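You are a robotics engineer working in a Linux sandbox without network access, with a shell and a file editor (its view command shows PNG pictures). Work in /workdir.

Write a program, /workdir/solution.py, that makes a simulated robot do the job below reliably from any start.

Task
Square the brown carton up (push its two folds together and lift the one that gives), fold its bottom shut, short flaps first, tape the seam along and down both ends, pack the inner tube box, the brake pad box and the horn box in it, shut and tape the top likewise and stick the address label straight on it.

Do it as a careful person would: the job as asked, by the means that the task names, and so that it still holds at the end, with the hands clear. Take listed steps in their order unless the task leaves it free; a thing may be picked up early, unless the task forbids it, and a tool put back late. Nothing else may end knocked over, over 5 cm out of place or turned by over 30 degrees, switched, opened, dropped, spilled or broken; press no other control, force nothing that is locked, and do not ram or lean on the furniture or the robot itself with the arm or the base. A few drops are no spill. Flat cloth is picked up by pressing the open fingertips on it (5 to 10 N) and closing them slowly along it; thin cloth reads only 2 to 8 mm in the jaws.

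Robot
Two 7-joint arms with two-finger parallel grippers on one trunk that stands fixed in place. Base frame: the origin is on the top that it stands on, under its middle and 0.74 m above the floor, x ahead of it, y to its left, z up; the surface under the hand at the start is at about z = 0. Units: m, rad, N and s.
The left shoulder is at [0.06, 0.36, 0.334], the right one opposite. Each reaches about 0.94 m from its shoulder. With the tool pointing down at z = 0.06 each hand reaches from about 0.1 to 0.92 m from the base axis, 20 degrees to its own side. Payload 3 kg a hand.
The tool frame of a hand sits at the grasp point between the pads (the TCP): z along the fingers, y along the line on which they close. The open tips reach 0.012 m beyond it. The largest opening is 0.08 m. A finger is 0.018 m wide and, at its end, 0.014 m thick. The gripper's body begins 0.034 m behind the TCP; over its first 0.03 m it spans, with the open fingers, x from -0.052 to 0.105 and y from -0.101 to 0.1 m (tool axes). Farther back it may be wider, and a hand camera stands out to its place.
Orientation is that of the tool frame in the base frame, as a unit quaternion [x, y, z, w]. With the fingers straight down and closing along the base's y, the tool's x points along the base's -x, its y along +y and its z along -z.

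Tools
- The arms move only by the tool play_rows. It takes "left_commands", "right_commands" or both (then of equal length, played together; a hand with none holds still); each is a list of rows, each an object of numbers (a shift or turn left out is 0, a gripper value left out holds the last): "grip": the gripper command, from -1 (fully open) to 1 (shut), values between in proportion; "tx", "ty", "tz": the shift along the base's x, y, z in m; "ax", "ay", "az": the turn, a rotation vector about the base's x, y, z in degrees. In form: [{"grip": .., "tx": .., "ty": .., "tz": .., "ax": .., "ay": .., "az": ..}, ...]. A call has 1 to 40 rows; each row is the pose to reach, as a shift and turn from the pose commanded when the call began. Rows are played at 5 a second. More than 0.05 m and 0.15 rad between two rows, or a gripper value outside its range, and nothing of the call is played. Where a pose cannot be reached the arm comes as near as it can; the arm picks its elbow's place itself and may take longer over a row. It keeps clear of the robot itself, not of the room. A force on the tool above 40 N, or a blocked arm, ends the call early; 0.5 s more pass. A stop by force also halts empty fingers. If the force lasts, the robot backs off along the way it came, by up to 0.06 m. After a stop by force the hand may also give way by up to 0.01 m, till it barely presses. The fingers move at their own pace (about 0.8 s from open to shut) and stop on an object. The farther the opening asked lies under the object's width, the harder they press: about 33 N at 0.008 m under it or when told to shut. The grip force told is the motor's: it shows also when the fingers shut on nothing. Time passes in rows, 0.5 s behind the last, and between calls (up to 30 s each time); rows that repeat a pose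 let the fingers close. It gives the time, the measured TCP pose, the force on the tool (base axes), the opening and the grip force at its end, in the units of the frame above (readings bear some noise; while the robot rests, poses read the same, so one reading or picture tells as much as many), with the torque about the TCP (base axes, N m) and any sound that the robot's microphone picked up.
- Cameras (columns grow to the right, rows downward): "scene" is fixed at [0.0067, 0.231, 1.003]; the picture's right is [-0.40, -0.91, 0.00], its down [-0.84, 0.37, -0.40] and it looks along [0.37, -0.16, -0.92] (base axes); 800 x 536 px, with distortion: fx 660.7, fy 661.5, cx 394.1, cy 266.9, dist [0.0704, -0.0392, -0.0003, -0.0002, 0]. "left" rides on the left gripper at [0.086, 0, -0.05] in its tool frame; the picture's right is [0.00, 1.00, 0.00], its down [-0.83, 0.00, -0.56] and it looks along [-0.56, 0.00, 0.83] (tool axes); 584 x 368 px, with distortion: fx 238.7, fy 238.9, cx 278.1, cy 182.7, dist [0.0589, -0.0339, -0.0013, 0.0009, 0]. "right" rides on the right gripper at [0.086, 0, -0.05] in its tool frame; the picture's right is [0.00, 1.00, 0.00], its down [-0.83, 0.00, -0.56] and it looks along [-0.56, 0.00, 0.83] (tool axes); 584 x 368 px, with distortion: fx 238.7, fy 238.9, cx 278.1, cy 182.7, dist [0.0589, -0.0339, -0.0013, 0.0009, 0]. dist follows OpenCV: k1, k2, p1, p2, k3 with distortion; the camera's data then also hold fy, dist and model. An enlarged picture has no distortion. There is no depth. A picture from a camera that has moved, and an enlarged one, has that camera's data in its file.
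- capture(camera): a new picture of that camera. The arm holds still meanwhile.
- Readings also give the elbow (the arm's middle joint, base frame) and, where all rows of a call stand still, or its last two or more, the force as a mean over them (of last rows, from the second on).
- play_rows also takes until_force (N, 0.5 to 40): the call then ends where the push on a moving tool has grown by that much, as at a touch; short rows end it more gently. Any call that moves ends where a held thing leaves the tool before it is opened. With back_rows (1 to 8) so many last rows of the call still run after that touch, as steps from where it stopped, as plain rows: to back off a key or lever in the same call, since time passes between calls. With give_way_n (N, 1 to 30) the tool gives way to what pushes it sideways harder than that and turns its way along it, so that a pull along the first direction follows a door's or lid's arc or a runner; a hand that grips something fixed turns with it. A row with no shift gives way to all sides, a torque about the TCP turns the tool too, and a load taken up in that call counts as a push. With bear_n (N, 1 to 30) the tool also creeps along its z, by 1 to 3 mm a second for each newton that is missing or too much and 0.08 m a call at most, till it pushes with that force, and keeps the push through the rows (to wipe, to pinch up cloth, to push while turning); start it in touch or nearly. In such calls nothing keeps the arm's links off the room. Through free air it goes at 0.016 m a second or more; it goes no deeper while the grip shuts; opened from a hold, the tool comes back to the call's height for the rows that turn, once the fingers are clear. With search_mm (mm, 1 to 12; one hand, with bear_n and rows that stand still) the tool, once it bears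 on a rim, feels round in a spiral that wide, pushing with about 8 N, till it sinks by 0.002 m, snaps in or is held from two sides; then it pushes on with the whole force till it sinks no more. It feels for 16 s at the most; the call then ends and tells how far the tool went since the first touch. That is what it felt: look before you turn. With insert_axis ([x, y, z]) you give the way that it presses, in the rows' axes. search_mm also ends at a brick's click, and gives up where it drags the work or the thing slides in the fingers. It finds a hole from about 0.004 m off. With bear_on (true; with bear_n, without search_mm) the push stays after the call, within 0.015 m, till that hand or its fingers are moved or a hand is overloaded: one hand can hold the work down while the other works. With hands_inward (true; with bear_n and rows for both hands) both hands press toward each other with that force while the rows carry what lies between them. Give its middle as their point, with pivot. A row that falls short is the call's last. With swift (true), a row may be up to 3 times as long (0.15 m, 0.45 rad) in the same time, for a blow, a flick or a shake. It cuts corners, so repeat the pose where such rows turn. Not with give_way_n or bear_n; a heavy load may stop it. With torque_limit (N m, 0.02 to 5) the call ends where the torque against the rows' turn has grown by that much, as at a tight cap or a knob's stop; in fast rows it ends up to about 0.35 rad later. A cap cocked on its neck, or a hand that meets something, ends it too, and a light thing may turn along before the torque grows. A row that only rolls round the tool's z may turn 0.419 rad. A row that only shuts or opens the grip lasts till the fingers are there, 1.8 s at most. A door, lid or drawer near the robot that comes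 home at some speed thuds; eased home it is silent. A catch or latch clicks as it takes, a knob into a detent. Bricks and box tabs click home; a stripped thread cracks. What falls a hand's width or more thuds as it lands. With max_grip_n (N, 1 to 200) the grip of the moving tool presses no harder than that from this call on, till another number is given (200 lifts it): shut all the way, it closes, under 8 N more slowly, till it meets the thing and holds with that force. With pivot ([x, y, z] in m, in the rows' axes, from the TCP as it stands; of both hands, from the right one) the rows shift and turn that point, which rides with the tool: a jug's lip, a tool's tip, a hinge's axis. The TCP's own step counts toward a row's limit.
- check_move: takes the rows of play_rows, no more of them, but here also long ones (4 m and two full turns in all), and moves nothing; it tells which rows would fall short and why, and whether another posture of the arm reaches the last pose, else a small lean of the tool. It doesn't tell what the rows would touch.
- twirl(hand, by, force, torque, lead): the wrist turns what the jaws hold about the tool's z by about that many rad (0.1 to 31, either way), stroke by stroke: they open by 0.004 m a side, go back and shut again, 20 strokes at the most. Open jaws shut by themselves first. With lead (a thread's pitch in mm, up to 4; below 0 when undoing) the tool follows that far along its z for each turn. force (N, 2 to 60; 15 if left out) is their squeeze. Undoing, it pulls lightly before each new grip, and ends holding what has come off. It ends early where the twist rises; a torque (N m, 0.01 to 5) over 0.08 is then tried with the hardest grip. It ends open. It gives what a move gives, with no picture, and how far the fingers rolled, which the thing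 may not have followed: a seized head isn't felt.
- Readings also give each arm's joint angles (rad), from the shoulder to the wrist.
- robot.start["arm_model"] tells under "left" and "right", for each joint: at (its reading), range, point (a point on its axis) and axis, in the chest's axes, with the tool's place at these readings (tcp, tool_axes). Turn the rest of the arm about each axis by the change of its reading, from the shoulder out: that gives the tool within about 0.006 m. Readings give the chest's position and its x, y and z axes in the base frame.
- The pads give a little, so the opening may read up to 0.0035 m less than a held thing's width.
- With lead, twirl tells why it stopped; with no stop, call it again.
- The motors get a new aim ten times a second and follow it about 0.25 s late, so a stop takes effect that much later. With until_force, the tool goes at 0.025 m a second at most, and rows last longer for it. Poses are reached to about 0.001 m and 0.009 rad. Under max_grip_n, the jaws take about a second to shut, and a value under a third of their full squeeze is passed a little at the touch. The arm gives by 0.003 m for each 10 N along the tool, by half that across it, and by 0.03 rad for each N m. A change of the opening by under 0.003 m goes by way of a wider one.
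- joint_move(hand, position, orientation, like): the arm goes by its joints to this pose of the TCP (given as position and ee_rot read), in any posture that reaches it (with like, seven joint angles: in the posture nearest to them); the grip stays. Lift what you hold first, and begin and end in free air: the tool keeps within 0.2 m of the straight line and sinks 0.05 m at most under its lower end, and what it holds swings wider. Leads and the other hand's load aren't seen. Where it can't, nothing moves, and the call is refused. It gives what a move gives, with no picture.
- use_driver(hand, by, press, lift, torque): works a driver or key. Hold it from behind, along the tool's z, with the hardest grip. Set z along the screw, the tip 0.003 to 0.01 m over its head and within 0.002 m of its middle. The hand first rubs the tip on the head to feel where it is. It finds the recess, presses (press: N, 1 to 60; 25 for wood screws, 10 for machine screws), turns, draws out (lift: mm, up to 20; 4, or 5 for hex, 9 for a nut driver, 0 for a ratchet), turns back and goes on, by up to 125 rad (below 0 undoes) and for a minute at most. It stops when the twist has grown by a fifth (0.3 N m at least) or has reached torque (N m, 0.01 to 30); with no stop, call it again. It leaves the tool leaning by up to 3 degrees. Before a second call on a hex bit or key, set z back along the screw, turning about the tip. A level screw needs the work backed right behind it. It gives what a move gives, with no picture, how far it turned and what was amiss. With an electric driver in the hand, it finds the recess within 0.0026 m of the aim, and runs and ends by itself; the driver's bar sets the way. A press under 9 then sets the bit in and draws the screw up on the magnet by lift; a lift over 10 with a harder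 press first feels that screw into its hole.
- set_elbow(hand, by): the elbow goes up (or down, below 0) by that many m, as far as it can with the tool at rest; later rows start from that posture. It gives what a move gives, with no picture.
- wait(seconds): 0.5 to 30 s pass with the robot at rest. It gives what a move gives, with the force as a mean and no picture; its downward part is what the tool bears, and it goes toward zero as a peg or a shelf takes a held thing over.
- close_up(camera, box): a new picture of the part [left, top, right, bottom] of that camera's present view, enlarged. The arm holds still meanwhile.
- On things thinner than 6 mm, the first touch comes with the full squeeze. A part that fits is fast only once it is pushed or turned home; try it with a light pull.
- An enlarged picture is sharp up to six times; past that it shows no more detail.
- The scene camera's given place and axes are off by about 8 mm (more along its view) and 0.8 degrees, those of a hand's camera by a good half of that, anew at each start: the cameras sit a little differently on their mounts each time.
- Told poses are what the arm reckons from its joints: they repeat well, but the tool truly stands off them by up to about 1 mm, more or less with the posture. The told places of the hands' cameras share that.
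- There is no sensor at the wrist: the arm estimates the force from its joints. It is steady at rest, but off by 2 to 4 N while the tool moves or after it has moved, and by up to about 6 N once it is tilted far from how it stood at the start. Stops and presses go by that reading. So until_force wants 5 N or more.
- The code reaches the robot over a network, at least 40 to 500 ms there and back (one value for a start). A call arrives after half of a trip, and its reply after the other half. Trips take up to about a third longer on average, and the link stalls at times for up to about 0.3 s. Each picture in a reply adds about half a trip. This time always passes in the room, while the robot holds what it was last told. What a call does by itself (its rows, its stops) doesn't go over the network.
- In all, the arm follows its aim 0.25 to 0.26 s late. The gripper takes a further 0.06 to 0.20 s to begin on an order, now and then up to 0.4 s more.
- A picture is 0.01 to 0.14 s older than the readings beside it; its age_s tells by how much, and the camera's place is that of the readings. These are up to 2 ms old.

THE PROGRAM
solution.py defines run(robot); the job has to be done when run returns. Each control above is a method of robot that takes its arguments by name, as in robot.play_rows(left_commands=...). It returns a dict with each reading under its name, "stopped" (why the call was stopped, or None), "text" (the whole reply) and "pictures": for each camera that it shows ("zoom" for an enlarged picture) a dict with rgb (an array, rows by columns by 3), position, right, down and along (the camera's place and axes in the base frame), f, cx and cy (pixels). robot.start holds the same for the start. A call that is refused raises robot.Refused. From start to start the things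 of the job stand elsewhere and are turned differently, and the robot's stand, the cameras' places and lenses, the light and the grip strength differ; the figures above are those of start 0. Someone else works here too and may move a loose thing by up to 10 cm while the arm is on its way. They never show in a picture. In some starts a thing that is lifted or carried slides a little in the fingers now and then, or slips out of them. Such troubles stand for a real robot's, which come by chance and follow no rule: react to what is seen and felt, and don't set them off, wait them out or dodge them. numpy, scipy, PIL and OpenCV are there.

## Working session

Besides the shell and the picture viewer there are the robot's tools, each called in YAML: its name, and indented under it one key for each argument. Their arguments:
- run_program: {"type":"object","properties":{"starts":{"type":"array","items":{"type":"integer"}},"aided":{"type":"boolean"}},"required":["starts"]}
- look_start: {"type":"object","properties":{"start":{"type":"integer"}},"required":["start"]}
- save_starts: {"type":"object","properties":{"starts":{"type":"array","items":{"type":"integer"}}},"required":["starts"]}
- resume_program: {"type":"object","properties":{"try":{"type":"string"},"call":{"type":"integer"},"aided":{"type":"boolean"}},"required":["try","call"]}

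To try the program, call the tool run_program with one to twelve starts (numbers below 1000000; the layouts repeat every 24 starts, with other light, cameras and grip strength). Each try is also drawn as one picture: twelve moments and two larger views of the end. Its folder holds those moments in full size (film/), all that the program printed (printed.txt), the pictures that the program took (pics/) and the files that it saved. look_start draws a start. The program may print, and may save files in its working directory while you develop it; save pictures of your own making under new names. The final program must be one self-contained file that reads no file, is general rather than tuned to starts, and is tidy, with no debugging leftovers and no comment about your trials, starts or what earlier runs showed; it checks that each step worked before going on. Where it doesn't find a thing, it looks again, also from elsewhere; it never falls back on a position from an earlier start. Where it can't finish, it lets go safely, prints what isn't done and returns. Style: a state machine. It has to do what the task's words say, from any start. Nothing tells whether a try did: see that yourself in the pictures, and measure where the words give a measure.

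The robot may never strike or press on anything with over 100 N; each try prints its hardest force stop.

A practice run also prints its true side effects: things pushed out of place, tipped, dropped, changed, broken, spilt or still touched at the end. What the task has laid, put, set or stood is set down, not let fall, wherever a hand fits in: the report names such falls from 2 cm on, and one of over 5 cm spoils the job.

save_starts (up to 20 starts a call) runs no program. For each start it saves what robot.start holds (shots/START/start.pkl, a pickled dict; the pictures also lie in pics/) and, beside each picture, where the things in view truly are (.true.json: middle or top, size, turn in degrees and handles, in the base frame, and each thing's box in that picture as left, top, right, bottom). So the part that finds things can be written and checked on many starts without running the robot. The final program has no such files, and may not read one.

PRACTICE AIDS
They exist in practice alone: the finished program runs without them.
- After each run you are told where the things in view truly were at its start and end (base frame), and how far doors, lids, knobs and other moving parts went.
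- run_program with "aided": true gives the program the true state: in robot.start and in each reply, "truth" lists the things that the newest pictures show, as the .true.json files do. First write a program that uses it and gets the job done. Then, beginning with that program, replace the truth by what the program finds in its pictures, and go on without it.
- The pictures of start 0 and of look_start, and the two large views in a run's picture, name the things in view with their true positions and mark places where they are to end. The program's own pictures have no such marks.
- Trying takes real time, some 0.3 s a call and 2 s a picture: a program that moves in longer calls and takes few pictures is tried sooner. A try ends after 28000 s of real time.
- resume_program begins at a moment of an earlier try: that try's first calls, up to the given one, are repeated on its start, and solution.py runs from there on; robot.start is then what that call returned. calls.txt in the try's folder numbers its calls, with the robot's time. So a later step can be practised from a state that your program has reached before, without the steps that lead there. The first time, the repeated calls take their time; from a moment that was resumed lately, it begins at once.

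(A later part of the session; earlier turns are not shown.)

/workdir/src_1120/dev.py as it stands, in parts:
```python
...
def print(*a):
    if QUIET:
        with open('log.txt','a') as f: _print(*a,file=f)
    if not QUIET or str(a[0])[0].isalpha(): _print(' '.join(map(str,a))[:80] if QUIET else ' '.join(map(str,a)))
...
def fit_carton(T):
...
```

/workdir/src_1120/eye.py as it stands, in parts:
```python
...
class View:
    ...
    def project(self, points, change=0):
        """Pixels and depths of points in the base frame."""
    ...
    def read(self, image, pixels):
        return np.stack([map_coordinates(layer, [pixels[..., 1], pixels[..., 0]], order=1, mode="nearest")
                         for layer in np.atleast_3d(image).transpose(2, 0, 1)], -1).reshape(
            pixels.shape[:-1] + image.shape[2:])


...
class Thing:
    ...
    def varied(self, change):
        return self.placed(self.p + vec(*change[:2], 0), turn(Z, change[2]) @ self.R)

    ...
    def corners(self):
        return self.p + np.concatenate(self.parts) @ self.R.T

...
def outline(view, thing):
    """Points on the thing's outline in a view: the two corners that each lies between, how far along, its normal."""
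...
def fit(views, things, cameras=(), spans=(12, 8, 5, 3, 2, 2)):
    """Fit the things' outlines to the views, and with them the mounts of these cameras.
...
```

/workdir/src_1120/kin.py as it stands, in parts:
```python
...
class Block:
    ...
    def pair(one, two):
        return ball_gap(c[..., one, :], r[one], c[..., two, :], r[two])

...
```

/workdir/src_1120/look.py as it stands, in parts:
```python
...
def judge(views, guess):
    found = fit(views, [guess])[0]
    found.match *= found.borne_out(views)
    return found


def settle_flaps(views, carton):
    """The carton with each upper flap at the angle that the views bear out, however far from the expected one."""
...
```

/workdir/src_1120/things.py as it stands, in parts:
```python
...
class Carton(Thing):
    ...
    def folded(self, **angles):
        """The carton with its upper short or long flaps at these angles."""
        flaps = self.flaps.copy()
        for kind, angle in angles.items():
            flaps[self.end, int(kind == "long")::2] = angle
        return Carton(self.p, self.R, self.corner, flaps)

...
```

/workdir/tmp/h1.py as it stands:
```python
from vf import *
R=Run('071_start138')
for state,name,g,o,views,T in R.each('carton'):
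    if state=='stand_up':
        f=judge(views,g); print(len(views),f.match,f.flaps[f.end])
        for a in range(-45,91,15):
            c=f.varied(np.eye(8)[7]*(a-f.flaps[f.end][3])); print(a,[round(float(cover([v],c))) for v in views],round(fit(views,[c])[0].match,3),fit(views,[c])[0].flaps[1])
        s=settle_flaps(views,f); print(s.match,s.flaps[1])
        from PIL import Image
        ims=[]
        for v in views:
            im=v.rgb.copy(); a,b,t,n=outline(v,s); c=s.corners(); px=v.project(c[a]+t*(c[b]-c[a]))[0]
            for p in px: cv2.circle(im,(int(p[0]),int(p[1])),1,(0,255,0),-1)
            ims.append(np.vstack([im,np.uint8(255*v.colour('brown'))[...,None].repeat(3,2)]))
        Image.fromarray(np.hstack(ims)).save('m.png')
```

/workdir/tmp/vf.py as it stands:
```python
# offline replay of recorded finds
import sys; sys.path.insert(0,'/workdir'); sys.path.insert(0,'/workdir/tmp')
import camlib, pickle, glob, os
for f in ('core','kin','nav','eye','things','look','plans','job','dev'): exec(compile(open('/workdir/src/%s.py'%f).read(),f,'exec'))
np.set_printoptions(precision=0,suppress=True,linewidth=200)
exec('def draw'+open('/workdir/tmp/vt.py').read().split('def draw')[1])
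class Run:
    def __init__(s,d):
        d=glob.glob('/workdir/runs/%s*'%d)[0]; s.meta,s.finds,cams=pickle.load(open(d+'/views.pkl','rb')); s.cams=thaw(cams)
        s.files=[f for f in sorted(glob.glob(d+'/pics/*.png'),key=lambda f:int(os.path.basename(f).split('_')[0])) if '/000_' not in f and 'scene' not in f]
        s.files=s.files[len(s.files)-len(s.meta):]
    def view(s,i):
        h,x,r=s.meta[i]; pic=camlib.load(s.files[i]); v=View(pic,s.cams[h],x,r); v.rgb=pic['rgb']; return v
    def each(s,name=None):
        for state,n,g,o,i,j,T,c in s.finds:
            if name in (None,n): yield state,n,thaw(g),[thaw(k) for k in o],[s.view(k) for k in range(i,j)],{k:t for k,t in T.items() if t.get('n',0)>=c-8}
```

```bash
cd /workdir/tmp && cat ../src/dev.py | sed -n 1,156p; python3 - <<'E'
from vf import *
R=Run('071_start134')
for state,name,g,o,views,T in R.each('carton'):
    print(state,list(T)); 
    if state=='spread_long':
        for k,t in T.items(): print(k,t)
        break
E
```

```text
# ---- development only ----
import sys, pickle as _pk, traceback as _tb, base64 as _b64, zlib as _zl, time as _time, os as _os
np.set_printoptions(precision=0, suppress=True, linewidth=200)
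RESUME=None; STOP=None; LOUD=(); QUIET=False
_print=print
def print(*a):
    if QUIET:
        with open('log.txt','a') as f: _print(*a,file=f)
    if not QUIET or str(a[0])[0].isalpha(): _print(' '.join(map(str,a))[:80] if QUIET else ' '.join(map(str,a)))
class Logged:
    def __init__(s,robot):
        s._r=robot; s.start=robot.start; s.Refused=robot.Refused; s.dry=getattr(type(robot),'dry_',False); s.n=0
        s.log=[('start',{},{k:v for k,v in robot.start.items() if k!='pictures'})]; s.T={t['name']:t for t in robot.start.get('truth',[])}
    def __getattr__(s,n):
        def call(**k):
            try: r=getattr(s._r,n)(**k)
            except s.Refused as e:
                ('no way there' in str(e) or print('  REFUSED',n,k.get('hand',''),str(e)[:70])); s.log.append(('refused',k,{})); raise
            s.n+=1; s.log.append((n,k,{q:v for q,v in r.items() if q!='pictures'}))
            for t in r.get('truth',[]): s.T[t['name']]=dict(t,n=s.n)
            return r
        return call
def fit_carton(T):
    T={n[13:]:t for n,t in T.items() if n.startswith('brown carton')}
    al=[T[n]['now'] if n!='back wall' else 180-T[n]['now'] for n in ('left wall','right wall','back wall') if n in T]
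    al=rad(np.mean(al)) if al else rad(88); d=vec(math.cos(al),0,math.sin(al)); o=vec(-d[2],0,d[0])
    W={'front':vec(0,0,0),'left':vec(-.115,0,.002)+.08*d+.002*o,'right':vec(.115,0,.002)+.08*d-.002*o,'back':vec(0,0,.004)+.16*d}
    A,B=[],[]; F=np.full((2,4),np.nan)
    for w,p in W.items():
        n='' if w=='front' else w+' wall'
        if n in T: A.append(p); B.append(T[n]['centre'])
        for e,s in (('top',1),('bottom',-1)):
            n='%s %s flap'%(w,e)
            if n in T: A.append(p+Y*s*(.051 if w in ('front','back') else .047)); B.append(T[n]['pivot']); F[int(s>0),('right','back','left','front').index(w)]=T[n]['now']
    A,B=np.array(A),np.array(B)
    if len(A)<3 or np.linalg.matrix_rank(A-A.mean(0),1e-3)<2: return None
    R=Rot.align_vectors(B-B.mean(0),A-A.mean(0))[0].as_matrix()
    return B.mean(0)-R@A.mean(0)+R@(vec(0,0,.002)+.08*d),R,math.degrees(al),F
def why(a,total,index,plan,tracks,touching=(),instead=None,**k):
    blocks={n:b for n,b in {**a.blocks,**(instead or {})}.items() if b is not None}
    s='#%d %.0f'%(index,1e3*total)
    if total>=.0149: return s
    s+=(' apart %.0f arms %.0f'%(1e3*hands_apart(plan),1e3*arms_apart(tracks['left'],tracks['right'],a.load).min()) if len(plan)>1 else '')
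    for hand,Q in tracks.items():
        room=clearances(hand,Q,blocks,None if len(plan)>1 or 'shared' in k else a.others(hand) if other(hand) in a.busy else balls(other(hand),PARKED,FINGER_BALLS)[:2],a.load[hand])
        n=min(room,key=lambda n:room[n].min()); hr=hand_room(dense(plan)[hand],blocks,touching); h=min(hr,key=hr.get)
        s+=' |%s %s %.0f@%d/%d'%(hand[0],n,1e3*room[n].min(),room[n].argmin(),len(Q))+(' %s %.0f'%(h[5:],1e3*hr[h]) if hr[h]<.006 else '')
    return s
TRUE={'gun':'red tape gun','label':'address label','stuck label':'address label','leaflet':'carton leaflet'}
VIEWS=[]; FINDS=[]; _vi=View.__init__
def _vrec(s,picture,camera,centres,radii):
    _vi(s,picture,camera,centres,radii); VIEWS.append((camera,np.float32(centres),np.float32(radii)))
View.__init__=_vrec
class Dev(Job):
    line=''; state=''
    def say(s,t): s.line+=' '+t
    def flush(s):
        if s.line: print(s.line)
        s.line=''
    def choose(s,options,*a,**k):
        r=Job.choose(s,options,*a,**k)
        if sys._getframe(1).f_code.co_name=='approach': s.say('['+(why(s,r[0],options.index(r[1]),*r[1:],**k) if r[1] else 'no plan')+']')
        return r
    def playable(s,*a):
        r=Job.playable(s,*a); r or s.say('UNPLAYABLE '+str(s.robot.log[-1][2].get('text'))[:160]); return r
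    def release(s,hand,grip):
        s.say('put%s'%(s.aim[hand].p[:2]*100)); Job.release(s,hand,grip)
    def grasp(s,hand,name,*k):
        s.say(hand[0]+'-'+name[:4]); Job.grasp(s,hand,name,*k); s.robot.dry or s.say('w%.1f'%(1e3*s.width(hand)))
    def cdesc(s,c):
        t='(%.0f,%.0f,%.0f a%.0f m%.2f)'%(*c.p[:2]*1e3,math.degrees(c.yaw)+90,c.corner,c.match)
        f=fit_carton({n:t for n,t in s.robot.T.items() if t.get('n',0)>=s.robot.n-8}) if not s.robot.dry else None
        if f:
            t+=' err(%.1f,%.1f,%.1f,%.1f a%.0f)'%(*(c.p-f[0])*1e3,math.degrees(rotvec(c.R@f[1].T)[2]),c.corner-f[2])
            if abs(c.R[2,1])>.5: t+=' fl%s/%s'%(c.flaps[c.end],f[3][c.end])
        elif abs(c.R[2,1])>.5 and not s.robot.dry: t+=' fl%s'%c.flaps[c.end]
        return ' '.join(t.replace('.]',']').replace('. ',' ').split())
    def find(s,name,hands=HANDS,others=()):
        if s.robot.dry: s.views_of(name,hands); return s.things[name]
        i=len(VIEWS); rec=[s.state,name,freeze(s.things[name]),[freeze(o) for o in others],i]; FINDS.append(rec)
        try: t=Job.find(s,name,hands,others)
        finally: rec+=[len(VIEWS),dict(s.robot.T),s.robot.n]
        q=s.robot.T.get(TRUE.get(name,name))
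        if name=='carton': s.say(s.cdesc(t))
        elif q: s.say('%s err(%.1f,%.1f,%.0f) m%.2f'%(name[:5],*1e3*(((t.at(-.1415,.0505,0) if name=='gun' else t.p)-q['centre'])@t.R)[:2],(math.degrees(t.yaw)-q['yaw']+90)%180-90,t.match))
        else: s.say('%s m%.2f'%(name[:5],t.match))
        return t
    def handle_width(s,hand):
        if s.robot.dry: return .0215
        w=Job.handle_width(s,hand)
        q=s.robot.T['red tape gun']; p=s.pose(hand); G=p.R@GRIP.R.T; o=p.p-G@GRIP.p; c=(q['centre']-o)@G; h=(q['handles'][0]-o)@G
        s.say('hw%.1f(x%.1f z%.1f a%.1f)'%(1e3*w,1e3*(c[0]+.1415),500*(c[2]+h[2]),math.degrees((h[2]-c[2])/.093))); return w
    def start_tape(s,grip,give):
        if not s.robot.dry: return Job.start_tape(s,grip,give)
        legs=tape_legs(s.carton,grip); s.go(right=sum([legs[k] for k in ('come','stick','climb','round','press','start')],[]),step=.008)
    def taped(s,hand): return s.robot.dry or Job.taped(s,hand)
    def in_carton(s,name): return s.robot.dry or Job.in_carton(s,name)
    def find_stuck(s,guess):
        if s.robot.dry: return guess
        t=Job.find_stuck(s,guess); q=s.robot.T['address label']; c=s.carton
        s.say('stuck m%.2f err%s true(%.0f,%.0f,%.0f y%.0f t%s)'%(t.match,1e3*(t.p-q['centre']),*1e3*(q['centre']-c.top())@np.array([c.along,c.across,Z]).T,q['yaw']-math.degrees(c.yaw),q.get('tilt'))); return t
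    def picture(s,hand): return None if s.robot.dry else Job.picture(s,hand)
    def confirm(s,name,hands):
        if not s.robot.dry: Job.confirm(s,name,hands)
    def survey_table(s):
        if not s.robot.dry: Job.survey_table(s); return s.say('ends%s'%(100*np.array(s.ends)))
        s.tour(SURVEY); s.blocks={}; T=s.robot.T
        for n,(m,*_) in SEARCH.items():
            q=T[TRUE.get(n,'brown carton' if n=='carton' else n)]; R=turn(Z,rad(q['yaw'])); p=vec(*q['centre'][:2],m.p[2])+R@{'carton':vec(.08,0,0),'gun':vec(.1415,-.0505,0)}.get(n,0*X); s.note(n,m.placed(p,R))
        e=max(s.things['leaflet'].p[1]+.58,max(s.things[n].p[1] for n in [*BOXES,'label'])+.08); s.ends=[e-1.2,e]
    def go(s,**how):
        if s.robot.dry: s.robot._r.job=s
        try: Job.go(s,**how)
        finally:
            if s.state in LOUD and not s.robot.dry:
                t=' '.join('%s%s'%(h[0],s.force(h)) for h in HANDS if h in how); f=fit_carton({t['name']:t for t in s.reply.get('truth',[])})
                if f: t+=' c%s %.0f a%.0f %s'%(f[0]*1e3,math.degrees(math.atan2(f[1][1,0],f[1][0,0]))+90,f[2],f[3][int(f[1][2,1]>0)] if abs(f[1][2,1])>.5 else '')
                s.say('\n    '+' '.join(t.replace('.]',']').replace('. ',' ').split())+' '+str(s.reply.get('heard',''))[:20])
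    def step(s,state):
        s.flush(); s.state=state; s.line='%d %s:'%(s.robot.n+s.base,state)
        if state==STOP: s.flush(); return 'done'
        if not s.robot.dry:
            keep={k:v for k,v in s.__dict__.items() if k in ('things','blocks','load','busy','held','holding','ends','stuck','gun_home','to_pack','handle_seen','cameras','aim','bare_map')}
            s.saved[s.robot.n+s.base]=(state,freeze(keep))
        try: return Job.step(s,state)
        except Exception as e: s.last=str(e); raise
        finally: s.flush()
    def recover(s):
        if s.robot.dry or ONCE and 'have moved' not in s.last and 'slipped' not in s.last and 'left the tool' not in s.last: raise RuntimeError('no recovery')
        Job.recover(s)
ONCE=False
def freeze(o):
    if isinstance(o,dict): return {k:freeze(v) for k,v in o.items()}
    if isinstance(o,(Thing,Block,Pose,Camera)): return ('@',type(o).__name__,freeze(o.__dict__))
    return copy.deepcopy(o)
def thaw(o):
    if isinstance(o,dict): return {k:thaw(v) for k,v in o.items()}
    if isinstance(o,tuple) and len(o)==3 and isinstance(o[0],str) and o[0]=='@':
        n=globals()[o[1]].__new__(globals()[o[1]]); n.__dict__.update(thaw(o[2]))
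        if o[1]=='Carton': n.standing=abs(n.R[2,1])>.5
        if o[1]=='Thing' and n.colour=='red': n=Gun().placed(n.p,n.R)
        return n
    return o
def run(robot):
    if 'truth' not in robot.start: return Job(robot).run()
    L=Logged(robot); a=Dev(L); a.saved={}; a.base=0; state='survey'
    if RESUME:
        a.base,state,keep=_pk.loads(_zl.decompress(_b64.b64decode(RESUME))); a.__dict__.update(thaw(keep)); a.sync()
    try: a.run(state)
    except Exception as e:
        a.flush(); f=_tb.extract_tb(e.__traceback__); print('CRASH',repr(e),[(x.name,x.lineno) for x in f[-4:]] if 'no recovery' not in str(e) else '')
    finally:
        a.flush(); QUIET and _print('END',a.state,L.n,a.reply.get('clock'))
        if not L.dry: _pk.dump(L.log,open('log.pkl','wb')); _pk.dump(a.saved,open('states.pkl','wb')); _pk.dump(([([h for h in HANDS if a.cameras[h] is c][0],x,r) for c,x,r in VIEWS],FINDS,freeze(a.cameras)),open('views.pkl','wb'))
make_room ['inner tube box', 'brown carton inside', 'brake pad box', 'horn box', 'address label', 'carton leaflet', 'label feeder', 'brown carton back top flap', 'brown carton left top flap', 'brown carton back wall', 'brown carton front top flap', 'brown carton left wall', 'brown carton back bottom flap', 'red tape gun', 'brown carton right wall', 'brown carton right bottom flap', 'brown carton right top flap', 'brown carton front bottom flap', 'brown carton left bottom flap']
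square ['brown carton', 'inner tube box', 'brown carton inside', 'brake pad box', 'horn box', 'address label', 'carton leaflet', 'label feeder', 'brown carton back top flap', 'brown carton left top flap', 'brown carton back wall', 'brown carton front top flap', 'brown carton left wall', 'brown carton back bottom flap', 'red tape gun', 'brown carton right wall', 'brown carton right bottom flap', 'brown carton right top flap', 'brown carton front bottom flap', 'brown carton left bottom flap']
invert ['brown carton', 'inner tube box', 'brown carton inside', 'brake pad box', 'horn box', 'address label', 'label feeder', 'brown carton back top flap', 'brown carton left top flap', 'brown carton back wall', 'brown carton front top flap', 'brown carton left wall', 'brown carton back bottom flap', 'red tape gun', 'brown carton right wall', 'brown carton right bottom flap', 'brown carton right top flap', 'brown carton front bottom flap', 'brown carton left bottom flap']
spread_long ['brown carton', 'inner tube box', 'brown carton inside', 'brake pad box', 'horn box', 'address label', 'label feeder', 'brown carton back top flap', 'brown carton left top flap', 'brown carton back wall', 'brown carton front top flap', 'brown carton left wall', 'brown carton back bottom flap', 'brown carton right wall', 'brown carton right bottom flap', 'brown carton right top flap', 'brown carton front bottom flap', 'brown carton left bottom flap']
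brown carton {'name': 'brown carton', 'centre': [0.188, 0.005, 0.132], 'size': [0.23, 0.101, 0.004], 'yaw': -89.0, 'tilt': 90, 'foot_top_z': [0.081, 0.182], 'n': 147}
inner tube box {'name': 'inner tube box', 'centre': [0.29, 0.394, 0.025], 'size': [0.105, 0.052, 0.05], 'yaw': -109.0, 'tilt': 0, 'foot_top_z': [0.0, 0.05], 'n': 147}
brown carton inside {'name': 'brown carton inside', 'top': [0.27, 0.006, 0.176], 'size': [0.218, 0.148], 'yaw': -89.0, 'n': 147}
brake pad box {'name': 'brake pad box', 'centre': [0.188, 0.526, 0.015], 'size': [0.07, 0.046, 0.03], 'yaw': -124.0, 'tilt': 0, 'foot_top_z': [0.0, 0.03], 'n': 147}
horn box {'name': 'horn box', 'centre': [0.375, 0.531, 0.023], 'size': [0.075, 0.055, 0.045], 'yaw': -36.0, 'tilt': 0, 'foot_top_z': [0.0, 0.045], 'n': 147}
address label {'name': 'address label', 'centre': [0.504, 0.353, 0.075], 'size': [0.076, 0.114, 0.0], 'yaw': -89.0, 'tilt': 0, 'foot_top_z': [0.075, 0.076], 'n': 147}
label feeder {'name': 'label feeder', 'centre': [0.53, 0.353, 0.038], 'size': [0.12, 0.118, 0.075], 'yaw': -89.0, 'tilt': 0, 'foot_top_z': [0.0, 0.075], 'n': 147}
brown carton back top flap {'name': 'brown carton back top flap', 'centre': [0.351, -0.002, 0.04], 'handles': [[0.35, -0.002, 0.008]], 'moves': 'turns', 'axis': [-0.01, 1.0, 0.0], 'pivot': [0.351, -0.002, 0.081], 'now': 0.7, 'shut_open': [90.0, 0.0], 'n': 147}
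brown carton left top flap {'name': 'brown carton left top flap', 'centre': [0.269, 0.118, 0.044], 'handles': [[0.269, 0.118, 0.012]], 'moves': 'turns', 'axis': [-1.0, 0.05, 0.0], 'pivot': [0.269, 0.118, 0.085], 'now': 0.0, 'shut_open': [90.0, 0.0], 'n': 144}
brown carton back wall {'name': 'brown carton back wall', 'centre': [0.351, -0.002, 0.132], 'moves': 'turns', 'axis': [0.0, 0.0, 1.0], 'pivot': [0.35, -0.117, 0.132], 'now': 93.2, 'shut_open': [90.0, 0.0], 'n': 147}
brown carton front top flap {'name': 'brown carton front top flap', 'centre': [0.189, 0.005, 0.04], 'handles': [[0.19, 0.005, 0.008]], 'moves': 'turns', 'axis': [0.01, -1.0, 0.0], 'pivot': [0.188, 0.005, 0.081], 'now': 1.7, 'shut_open': [90.0, 0.0], 'n': 144}
brown carton left wall {'name': 'brown carton left wall', 'centre': [0.269, 0.118, 0.132], 'moves': 'turns', 'axis': [0.0, 0.0, 1.0], 'pivot': [0.349, 0.113, 0.132], 'now': 86.8, 'shut_open': [90.0, 0.0], 'n': 147}
brown carton back bottom flap {'name': 'brown carton back bottom flap', 'centre': [0.387, -0.002, 0.202], 'handles': [[0.415, -0.039, 0.218]], 'moves': 'turns', 'axis': [0.01, -1.0, 0.0], 'pivot': [0.351, -0.002, 0.182], 'now': -60.4, 'shut_open': [90.0, 0.0], 'n': 147}
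brown carton right wall {'name': 'brown carton right wall', 'centre': [0.271, -0.116, 0.132], 'moves': 'turns', 'axis': [0.0, 0.0, 1.0], 'pivot': [0.191, -0.11, 0.132], 'now': 86.8, 'shut_open': [90.0, 0.0], 'n': 147}
brown carton right bottom flap {'name': 'brown carton right bottom flap', 'centre': [0.27, -0.116, 0.219], 'handles': [[0.245, -0.114, 0.251]], 'moves': 'turns', 'axis': [-1.0, 0.05, 0.0], 'pivot': [0.27, -0.116, 0.178], 'now': 0.0, 'shut_open': [90.0, 0.0], 'n': 147}
brown carton right top flap {'name': 'brown carton right top flap', 'centre': [0.27, -0.116, 0.044], 'handles': [[0.27, -0.116, 0.012]], 'moves': 'turns', 'axis': [1.0, -0.05, 0.0], 'pivot': [0.27, -0.116, 0.085], 'now': -0.0, 'shut_open': [90.0, 0.0], 'n': 147}
brown carton front bottom flap {'name': 'brown carton front bottom flap', 'centre': [0.152, 0.005, 0.202], 'handles': [[0.124, 0.042, 0.218]], 'moves': 'turns', 'axis': [-0.01, 1.0, 0.0], 'pivot': [0.188, 0.005, 0.182], 'now': -60.5, 'shut_open': [90.0, 0.0], 'n': 147}
brown carton left bottom flap {'name': 'brown carton left bottom flap', 'centre': [0.269, 0.118, 0.219], 'handles': [[0.294, 0.117, 0.251]], 'moves': 'turns', 'axis': [1.0, -0.05, 0.0], 'pivot': [0.269, 0.118, 0.178], 'now': 0.0, 'shut_open': [90.0, 0.0], 'n': 147}
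```

```bash
cd /workdir/tmp && nproc && cat > h2.py <<'E'
from vf import *
def cover2(views, thing):
    total = 0.0
    for view in views:
        pixels, depth = view.project(thing.corners())
        mask = np.zeros(view.clear.shape, np.uint8)
        for part in np.split(pixels, np.cumsum([len(part) for part in thing.parts])[:-1]):
            cv2.fillConvexPoly(mask, cv2.convexHull(np.int32(4 * part)), 1, shift=4)
        colour = view.colour(thing.colour)
        score = (colour + cv2.dilate(colour, np.ones((7, 7))) - 1)[::4, ::4]
        total += (score * mask)[view.clear > depth.mean()].sum()
    return total
def settle2(views, carton):
    for step in np.eye(8)[4:]:
        changes = np.arange(-90, 91, 15) - step[4:] @ carton.flaps[carton.end]
        best = carton.varied(step * max(changes, key=lambda d: cover2(views, carton.varied(step * d)) - 0.05 * abs(d)))
        if cover2(views, best) > cover2(views, carton) + 12:
            carton = max(fit(views, [best])[0], carton, key=lambda c: c.match - 0.02 * (c is carton))
    return carton.folded(short=90, long=90) if carton.pair("long").min() > 75 else carton
for r in sys.argv[1:]:
    R=Run(r); n=0
    for state,name,g,o,views,T in R.each('carton'):
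        if not views: continue
        views=views[:2]
        fits=[judge(views,x) for x in (g,*o)]
        best=max(fits,key=lambda f:f.match-0.04*(f is not fits[0]))
        if not best.standing or best.match<.4: continue
        f=fit_carton(T); tr=f[3][best.end] if f else np.full(4,np.nan)
        a,b=settle_flaps(views,best),settle2(views,best); n+=1
        A,B=a.flaps[a.end],b.flaps[b.end]
        shut=np.nanmin(np.append(tr[1::2],99))>75
        ea,eb=(np.nanmax(np.append(abs(x-tr)[1::2] if shut else abs(x-tr),0)) for x in (A,B))
        if max(ea,eb)>12 or abs(A-B).max()>8: print(r,state,'m%.2f'%best.match,'fit',best.flaps[best.end],'old',A,'new',B,'true',tr,flush=True)
    print(r,n,'finds',flush=True)
E
ls ../runs | grep -E '^071' | xargs -P 4 -n 1 timeout 500 python3 h2.py 2>&1 | tail -60
```

```text
2
Traceback (most recent call last):
  File "/workdir/tmp/h2.py", line 33, in <module>
    if max(ea,eb)>12 or abs(A-B).max()>8: print(r,state,'m%.2f'%best.match,'fit',best.flaps[best.end],'old',A,'new',B,'true',tr,flush=True)
                                          ~~~~~^^^^^^^^^^^^^^^^^^^^^^^^^^^^^^^^^^^^^^^^^^^^^^^^^^^^^^^^^^^^^^^^^^^^^^^^^^^^^^^^^^^^^^^^^^^^
TypeError: print() got an unexpected keyword argument 'flush'
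Traceback (most recent call last):
  File "/workdir/tmp/h2.py", line 33, in <module>
    if max(ea,eb)>12 or abs(A-B).max()>8: print(r,state,'m%.2f'%best.match,'fit',best.flaps[best.end],'old',A,'new',B,'true',tr,flush=True)
                                          ~~~~~^^^^^^^^^^^^^^^^^^^^^^^^^^^^^^^^^^^^^^^^^^^^^^^^^^^^^^^^^^^^^^^^^^^^^^^^^^^^^^^^^^^^^^^^^^^^
TypeError: print() got an unexpected keyword argument 'flush'
Traceback (most recent call last):
  File "/workdir/tmp/h2.py", line 34, in <module>
    print(r,n,'finds',flush=True)
    ~~~~~^^^^^^^^^^^^^^^^^^^^^^^^
TypeError: print() got an unexpected keyword argument 'flush'
Traceback (most recent call last):
  File "/workdir/tmp/h2.py", line 33, in <module>
    if max(ea,eb)>12 or abs(A-B).max()>8: print(r,state,'m%.2f'%best.match,'fit',best.flaps[best.end],'old',A,'new',B,'true',tr,flush=True)
                                          ~~~~~^^^^^^^^^^^^^^^^^^^^^^^^^^^^^^^^^^^^^^^^^^^^^^^^^^^^^^^^^^^^^^^^^^^^^^^^^^^^^^^^^^^^^^^^^^^^
TypeError: print() got an unexpected keyword argument 'flush'
Traceback (most recent call last):
  File "/workdir/tmp/h2.py", line 34, in <module>
    print(r,n,'finds',flush=True)
    ~~~~~^^^^^^^^^^^^^^^^^^^^^^^^
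TypeError: print() got an unexpected keyword argument 'flush'
Traceback (most recent call last):
  File "/workdir/tmp/h2.py", line 33, in <module>
    if max(ea,eb)>12 or abs(A-B).max()>8: print(r,state,'m%.2f'%best.match,'fit',best.flaps[best.end],'old',A,'new',B,'true',tr,flush=True)
                                          ~~~~~^^^^^^^^^^^^^^^^^^^^^^^^^^^^^^^^^^^^^^^^^^^^^^^^^^^^^^^^^^^^^^^^^^^^^^^^^^^^^^^^^^^^^^^^^^^^
TypeError: print() got an unexpected keyword argument 'flush'
Traceback (most recent call last):
  File "/workdir/tmp/h2.py", line 33, in <module>
    if max(ea,eb)>12 or abs(A-B).max()>8: print(r,state,'m%.2f'%best.match,'fit',best.flaps[best.end],'old',A,'new',B,'true',tr,flush=True)
                                          ~~~~~^^^^^^^^^^^^^^^^^^^^^^^^^^^^^^^^^^^^^^^^^^^^^^^^^^^^^^^^^^^^^^^^^^^^^^^^^^^^^^^^^^^^^^^^^^^^
TypeError: print() got an unexpected keyword argument 'flush'
Traceback (most recent call last):
  File "/workdir/tmp/h2.py", line 33, in <module>
    if max(ea,eb)>12 or abs(A-B).max()>8: print(r,state,'m%.2f'%best.match,'fit',best.flaps[best.end],'old',A,'new',B,'true',tr,flush=True)
                                          ~~~~~^^^^^^^^^^^^^^^^^^^^^^^^^^^^^^^^^^^^^^^^^^^^^^^^^^^^^^^^^^^^^^^^^^^^^^^^^^^^^^^^^^^^^^^^^^^^
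TypeError: print() got an unexpected keyword argument 'flush'
Traceback (most recent call last):
  File "/workdir/tmp/h2.py", line 34, in <module>
    print(r,n,'finds',flush=True)
    ~~~~~^^^^^^^^^^^^^^^^^^^^^^^^
TypeError: print() got an unexpected keyword argument 'flush'
Traceback (most recent call last):
  File "/workdir/tmp/h2.py", line 33, in <module>
    if max(ea,eb)>12 or abs(A-B).max()>8: print(r,state,'m%.2f'%best.match,'fit',best.flaps[best.end],'old',A,'new',B,'true',tr,flush=True)
                                          ~~~~~^^^^^^^^^^^^^^^^^^^^^^^^^^^^^^^^^^^^^^^^^^^^^^^^^^^^^^^^^^^^^^^^^^^^^^^^^^^^^^^^^^^^^^^^^^^^
TypeError: print() got an unexpected keyword argument 'flush'
Traceback (most recent call last):
  File "/workdir/tmp/h2.py", line 34, in <module>
    print(r,n,'finds',flush=True)
    ~~~~~^^^^^^^^^^^^^^^^^^^^^^^^
TypeError: print() got an unexpected keyword argument 'flush'
Traceback (most recent call last):
  File "/workdir/tmp/h2.py", line 34, in <module>
    print(r,n,'finds',flush=True)
    ~~~~~^^^^^^^^^^^^^^^^^^^^^^^^
TypeError: print() got an unexpected keyword argument 'flush'
```

```bash
cd /workdir/tmp && sed -i 's/,flush=True//' h2.py && time (ls ../runs | grep -E '^071' | OMP_NUM_THREADS=1 xargs -P 2 -n 1 timeout 500 python3 -u h2.py 2>&1 | tail -60)
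```

```text
071_start128 fold_short m0.89 fit [ 57. -57.  58. -58.] old [ 55. -55.  55. -57.] new [ 57. -57.  58. -58.] true [ 68. -61.  65. -60.]
071_start128 fold_long m0.94 fit [ 53. -59.  55. -58.] old [ 53. -59.  55. -58.] new [ 53. -59.  55. -58.] true [ 68. -61.  65. -60.]
071_start128 tape m0.74 fit [89. 92. 90. 91.] old [88. 92. 91. 49.] new [88. 48. 92. 49.] true [89. 48. 89. 48.]
071_start128 tape m0.87 fit [88. 92. 92. 49.] old [88. 92. 92. 49.] new [88. 92. 92. 49.] true [89. 48. 89. 48.]
071_start128 tape m0.86 fit [87. 91. 93. 49.] old [87. 91. 93. 49.] new [87. 91. 93. 49.] true [89. 48. 89. 48.]
071_start128 fold_long m0.86 fit [86. 91. 93. 49.] old [86. 91. 93. 49.] new [86. 91. 93. 49.] true [89. 48. 89. 48.]
071_start132 fold_long m0.86 fit [90. 90. 89. 92.] old [ 90. -61.  89.  92.] new [ 90. -52.  87.  92.] true [ 90. -49.  90.  90.]
071_start128 21 finds
071_start132 22 finds
071_start134 spread_long m0.88 fit [  0. -59.   0. -59.] old [  0. -59.   0. -35.] new [  0. -59.   0. -59.] true [  0. -60.   0. -60.]
071_start134 spread_long m0.89 fit [  0. -59.   0. -37.] old [  0. -60.   0. -60.] new [  0. -59.   0. -37.] true [  0. -60.   0. -60.]
071_start133 16 finds
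071_start134 fold_long m0.94 fit [ 56. -59.  55. -57.] old [ 54. -60.  54. -58.] new [ 56. -59.  55. -57.] true [ 66. -61.  66. -60.]
071_start134 18 finds
071_start135 15 finds
071_start136 16 finds
071_start137 spread_short m0.91 fit [-68. -58. -68. -59.] old [-68. -49. -68. -59.] new [-68. -58. -68. -59.] true [-69. -60. -69. -60.]
071_start138 stand_up m0.89 fit [-1.  1.  1.  2.] old [-1.  1.  1. 43.] new [-1.  1.  1. 43.] true [0. 2. 0. 1.]
071_start138 spread_long m0.88 fit [-1.  1.  1. 42.] old [-1.  1.  1. 42.] new [-1.  1.  1. 42.] true [0. 2. 0. 1.]
071_start138 spread_long m0.88 fit [ 0.  2.  1. 41.] old [ 0.  2.  1. 41.] new [ 0.  2.  1. 41.] true [0. 2. 0. 1.]
071_start138 spread_long m0.88 fit [-0.  2.  1. 40.] old [-0.  2.  1. 40.] new [-0.  2.  1. 40.] true [0. 2. 0. 1.]
071_start138 spread_long m0.89 fit [-0.  2.  1. 39.] old [-0.  2.  1. 39.] new [-0.  2.  1. 39.] true [0. 2. 0. 1.]
071_start137 tape m0.75 fit [90. 92. 90. 91.] old [91. 92. 89. 49.] new [91. 92. 89. 49.] true [89. 48. 89. 48.]
071_start138 spread_long m0.88 fit [-0.  1.  1. 38.] old [-0.  1.  1. 38.] new [-0.  1.  1. 38.] true [0. 2. 0. 1.]
071_start138 12 finds
071_start137 24 finds
071_start139 fold_short m0.84 fit [ 71. -60.  67. -62.] old [ 76. -60.  81. -62.] new [ 71. -60.  67. -62.] true [ 72. -60.  72. -60.]
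071_start139 15 finds
071_start140 18 finds
071_start142 fold_short m0.84 fit [ 71. -61.  67. -60.] old [ 74. -62.  76. -61.] new [ 71. -61.  67. -60.] true [ 72. -60.  73. -61.]
071_start141 15 finds
071_start142 15 finds
real	1m18.057s
user	2m7.342s
sys	0m3.643s
```

```bash
cd /workdir/tmp && python3 - <<'E'
import re
s=open('h1.py').read()
s=s.replace("a,b,t,n=outline(v,s); c=s.corners()","a,b,t,n=outline(v,f); c=f.corners()")
exec(s)
E
```

```text
2 0.890625 [-1.  1.  1.  2.]
-45 [728, 766] 0.525 [ -1.   1.   1. -44.]
-30 [924, 926] 0.529 [ -1.   1.   1. -35.]
-15 [1157, 1147] 0.581 [-1.  2.  1. -5.]
0 [1408, 1373] 0.891 [-1.  1.  1.  2.]
15 [1420, 1381] 0.902 [-1.  1.  1. 11.]
30 [1420, 1382] 0.894 [-1.  1.  1. 29.]
45 [1425, 1383] 0.877 [-1.  1.  1. 43.]
60 [1425, 1383] 0.874 [-1.  1.  1. 59.]
75 [1425, 1383] 0.867 [-1.  1.  1. 75.]
90 [1425, 1383] 0.873 [-1.  1.  1. 90.]
0.8772563176895307 [-1.  1.  1. 43.]
```

View /workdir/tmp/m.png

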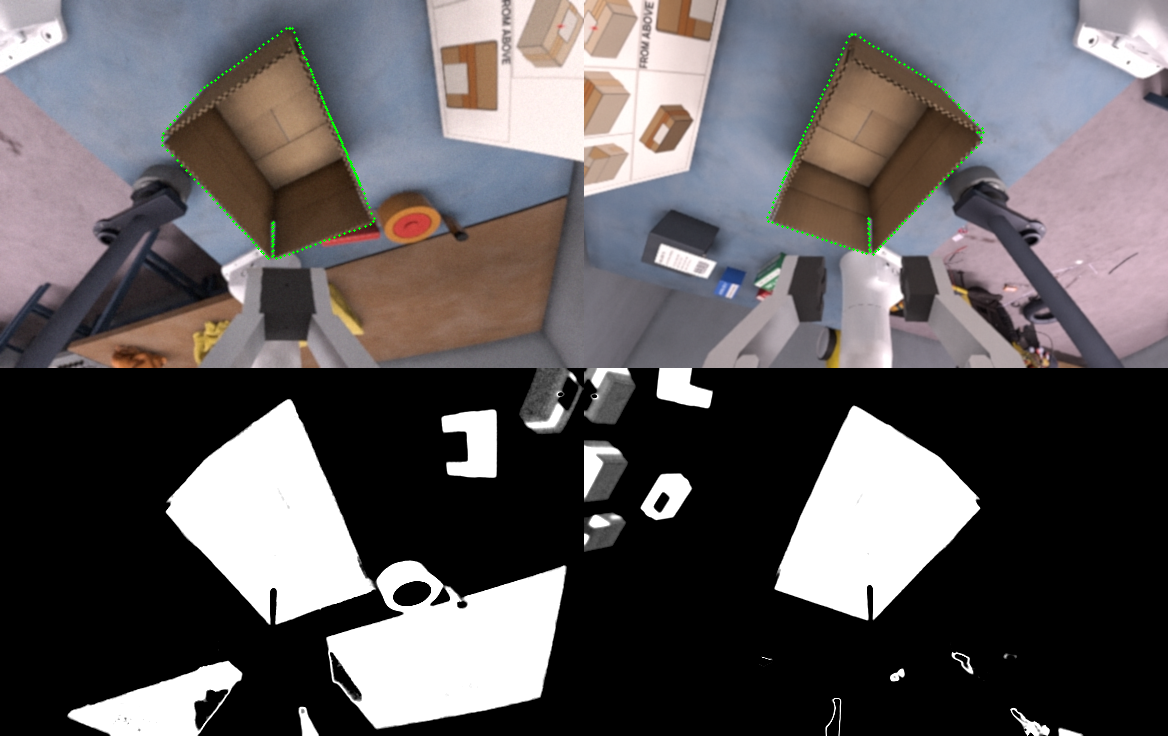

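```bash
cd /workdir/tmp && cat > h3.py <<'E'
from vf import *
from PIL import Image
R=Run('071_start138')
def mask_of(view,thing):
    pixels, depth = view.project(thing.corners())
    mask = np.zeros(view.clear.shape, np.uint8)
    for part in np.split(pixels, np.cumsum([len(part) for part in thing.parts])[:-1]):
        cv2.fillConvexPoly(mask, cv2.convexHull(np.int32(4 * part)), 1, shift=4)
    return mask
for state,name,g,o,views,T in R.each('carton'):
    if state=='stand_up':
        f=judge(views,g); print(f.flaps)
        c=f.varied(np.eye(8)[7]*(45-f.flaps[f.end][3]))
        ims=[]
        for v in views:
            a,b=mask_of(v,f),mask_of(v,c)
            ims.append(np.dstack([a*255,b*255,np.uint8(255*v.colour('brown')[::4,::4])]).repeat(4,0).repeat(4,1))
        Image.fromarray(np.hstack(ims)).save('m.png')
E
python3 h3.py
```

```text
[[90. 90. 90. 90.]
 [-1.  1.  1.  2.]]
```

View /workdir/tmp/m.png

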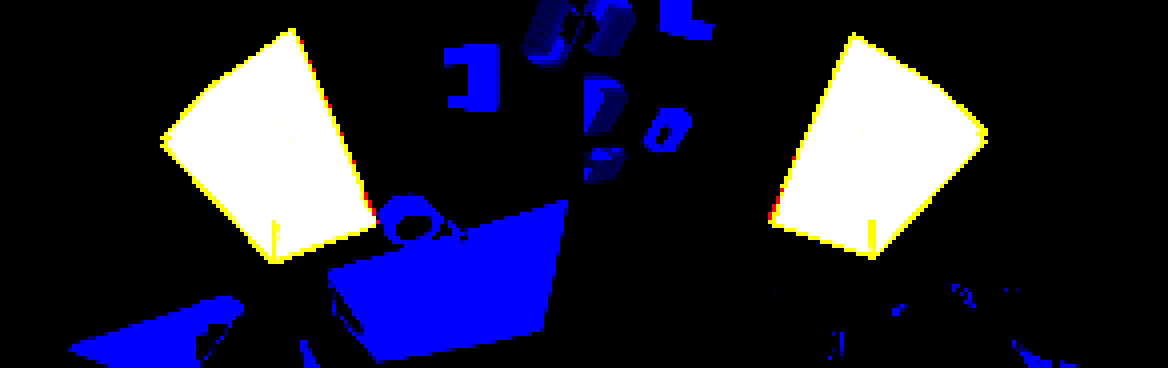

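```bash
cd /workdir/tmp && python3 - <<'E'
s=open('h2.py').read()
s=s.replace("mask = np.zeros(view.clear.shape, np.uint8)","mask = np.zeros(view.tone.shape[:2], np.uint8)")
s=s.replace("np.int32(4 * part)), 1, shift=4)","np.int32(np.round(part))), 1)")
s=s.replace("""score = (colour + cv2.dilate(colour, np.ones((7, 7))) - 1)[::4, ::4]
        total += (score * mask)[view.clear > depth.mean()].sum()""","""total += ((colour + cv2.dilate(colour, np.ones((5, 5))) - 1) * mask)[::4, ::4][view.clear > depth.mean()].sum()""")
open('h2.py','w').write(s)
E
time (ls ../runs | grep -E '^071|^068' | OMP_NUM_THREADS=1 xargs -P 2 -n 1 timeout 500 python3 -u h2.py 2>&1 | grep -v finds | tail -60)
```

```text
068_start0 fold_short m0.86 fit [ 69. -61.  69. -61.] old [ 79. -62.  68. -61.] new [ 69. -61.  69. -61.] true [ 72. -60.  72. -59.]
068_start1 fold_short m0.82 fit [ 68. -61.  66. -61.] old [ 68. -61.  70. -36.] new [ 68. -61.  66. -61.] true [ 72. -60.  73. -60.]
068_start12 tape m0.70 fit [75. 50. 77. 46.] old [75. 50. 77. 46.] new [75. 50. 77. 46.] true [87. 48. 87. 48.]
068_start12 fold_long m0.72 fit [74. 49. 79. 47.] old [74. 49. 79. 47.] new [74. 49. 79. 47.] true [87. 48. 87. 48.]
068_start15 fold_short m0.82 fit [ 68. -61.  66. -61.] old [ 68. -61.  70. -36.] new [ 68. -61.  66. -61.] true [ 72. -60.  73. -60.]
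068_start3 spread_long m0.73 fit [  2. -58.   1. -63.] old [  2. -59.   1. -65.] new [  2. -59.   1. -32.] true [ -0. -60.   0. -60.]
068_start18 fold_short m0.80 fit [ 71. -58.  66. -58.] old [ 72. -57.  67. -38.] new [ 71. -58.  66. -58.] true [ 72. -60.  72. -60.]
068_start9 spread_long m0.89 fit [ -1. -60.  -0. -56.] old [ -1. -60.  -0. -43.] new [ -1. -60.  -0. -56.] true [  0. -61.   0. -60.]
068_start7 fold_short m0.83 fit [ 68. -58.  67. -60.] old [ 69. -59.  70. -37.] new [ 68. -58.  67. -60.] true [ 73. -60.  73. -60.]
071_start128 fold_short m0.89 fit [ 57. -57.  58. -58.] old [ 55. -55.  55. -57.] new [ 57. -57.  58. -58.] true [ 68. -61.  65. -60.]
071_start128 fold_long m0.94 fit [ 53. -59.  55. -58.] old [ 53. -59.  55. -58.] new [ 53. -59.  55. -58.] true [ 68. -61.  65. -60.]
071_start128 tape m0.74 fit [89. 92. 90. 91.] old [88. 92. 91. 49.] new [88. 48. 92. 49.] true [89. 48. 89. 48.]
071_start128 tape m0.87 fit [88. 92. 92. 49.] old [88. 92. 92. 49.] new [87. 48. 93. 49.] true [89. 48. 89. 48.]
071_start128 tape m0.86 fit [87. 91. 93. 49.] old [87. 91. 93. 49.] new [86. 48. 93. 49.] true [89. 48. 89. 48.]
071_start128 fold_long m0.86 fit [86. 91. 93. 49.] old [86. 91. 93. 49.] new [86. 48. 94. 49.] true [89. 48. 89. 48.]
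071_start132 fold_long m0.86 fit [90. 90. 89. 92.] old [ 90. -61.  89.  92.] new [ 90. -58.  88.  92.] true [ 90. -49.  90.  90.]
071_start134 spread_long m0.88 fit [  0. -59.   0. -59.] old [  0. -59.   0. -35.] new [  0. -59.   0. -59.] true [  0. -60.   0. -60.]
071_start134 spread_long m0.89 fit [  0. -59.   0. -37.] old [  0. -60.   0. -60.] new [  0. -59.   0. -37.] true [  0. -60.   0. -60.]
071_start134 fold_long m0.94 fit [ 56. -59.  55. -57.] old [ 54. -60.  54. -58.] new [ 56. -59.  55. -57.] true [ 66. -61.  66. -60.]
071_start137 spread_short m0.91 fit [-68. -58. -68. -59.] old [-68. -49. -68. -59.] new [-68. -58. -68. -59.] true [-69. -60. -69. -60.]
071_start138 stand_up m0.89 fit [-1.  1.  1.  2.] old [-1.  1.  1. 43.] new [-1.  1.  1.  2.] true [0. 2. 0. 1.]
071_start138 spread_long m0.88 fit [-1.  1.  1. 42.] old [-1.  1.  1. 42.] new [-1.  1.  1. 42.] true [0. 2. 0. 1.]
071_start137 tape m0.75 fit [90. 92. 90. 91.] old [91. 92. 89. 49.] new [91. 48. 89. 49.] true [89. 48. 89. 48.]
071_start138 spread_long m0.88 fit [ 0.  2.  1. 41.] old [ 0.  2.  1. 41.] new [ 0.  2.  1. 41.] true [0. 2. 0. 1.]
071_start138 spread_long m0.88 fit [-0.  2.  1. 40.] old [-0.  2.  1. 40.] new [-0.  2.  1. 40.] true [0. 2. 0. 1.]
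071_start138 spread_long m0.89 fit [-0.  2.  1. 39.] old [-0.  2.  1. 39.] new [-0.  2.  1. 39.] true [0. 2. 0. 1.]
071_start138 spread_long m0.88 fit [-0.  1.  1. 38.] old [-0.  1.  1. 38.] new [-0.  1.  1. 38.] true [0. 2. 0. 1.]
071_start139 fold_short m0.84 fit [ 71. -60.  67. -62.] old [ 76. -60.  81. -62.] new [ 71. -60.  67. -62.] true [ 72. -60.  72. -60.]
071_start142 fold_short m0.84 fit [ 71. -61.  67. -60.] old [ 74. -62.  76. -61.] new [ 71. -61.  67. -60.] true [ 72. -60.  73. -61.]
real	1m52.802s
user	3m22.757s
sys	0m6.512s
```

```bash
cd /workdir/tmp && cat > h4.py <<'E'
import sys; sys.argv=sys.argv[:1]
exec(open('h2.py').read())
from PIL import Image
R=Run('068_start3')
for state,name,g,o,views,T in R.each('carton'):
    if state=='spread_long':
        views=views[:2]
        f=max([judge(views,x) for x in (g,*o)],key=lambda f:f.match); s=settle2(views,f)
        if abs(s.flaps-f.flaps).max()<10: continue
        print(f.match,s.match,cover2(views,f),cover2(views,s))
        for a in range(-90,91,15):
            c=f.varied(np.eye(8)[7]*(a-f.flaps[f.end][3])); print(a,[round(float(cover2([v],c))) for v in views],round(fit(views,[c])[0].match,3),fit(views,[c])[0].flaps[f.end])
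        ims=[]
        for v in views:
            im=v.rgb.copy()
            for k,col in ((f,(0,255,0)),(s,(255,0,0))):
                a,b,t,n=outline(v,k); c=k.corners(); px=v.project(c[a]+t*(c[b]-c[a]))[0]
                for p in px: cv2.circle(im,(int(p[0]),int(p[1])),1,col,-1)
            ims.append(np.vstack([im,np.uint8(255*v.colour('brown'))[...,None].repeat(3,2)]))
        Image.fromarray(np.hstack(ims)).save('m.png')
E
python3 h4.py
```

```text
0.7252066115702479 0.7640918580375783 3770.6697 3778.8704
-90 [1820, 1801] 0.737 [  2. -59.   1. -65.]
-75 [1886, 1860] 0.735 [  2. -59.   1. -65.]
-60 [1898, 1869] 0.729 [  2. -59.   1. -64.]
-45 [1895, 1866] 0.766 [  2. -59.   1. -33.]
-30 [1906, 1877] 0.764 [  2. -59.   1. -32.]
-15 [1850, 1828] 0.766 [  2. -59.   1. -32.]
0 [1743, 1734] 0.652 [  2. -59.   1. -15.]
15 [1611, 1603] 0.646 [  2. -59.   1.  15.]
30 [1484, 1471] 0.575 [  2. -59.   1.  30.]
45 [1484, 1470] 0.579 [  2. -59.   1.  47.]
60 [1484, 1470] 0.574 [  2. -59.   1.  62.]
75 [1466, 1462] 0.624 [  2. -59.   1.  71.]
90 [1438, 1430] 0.625 [  2. -59.   1.  71.]
```

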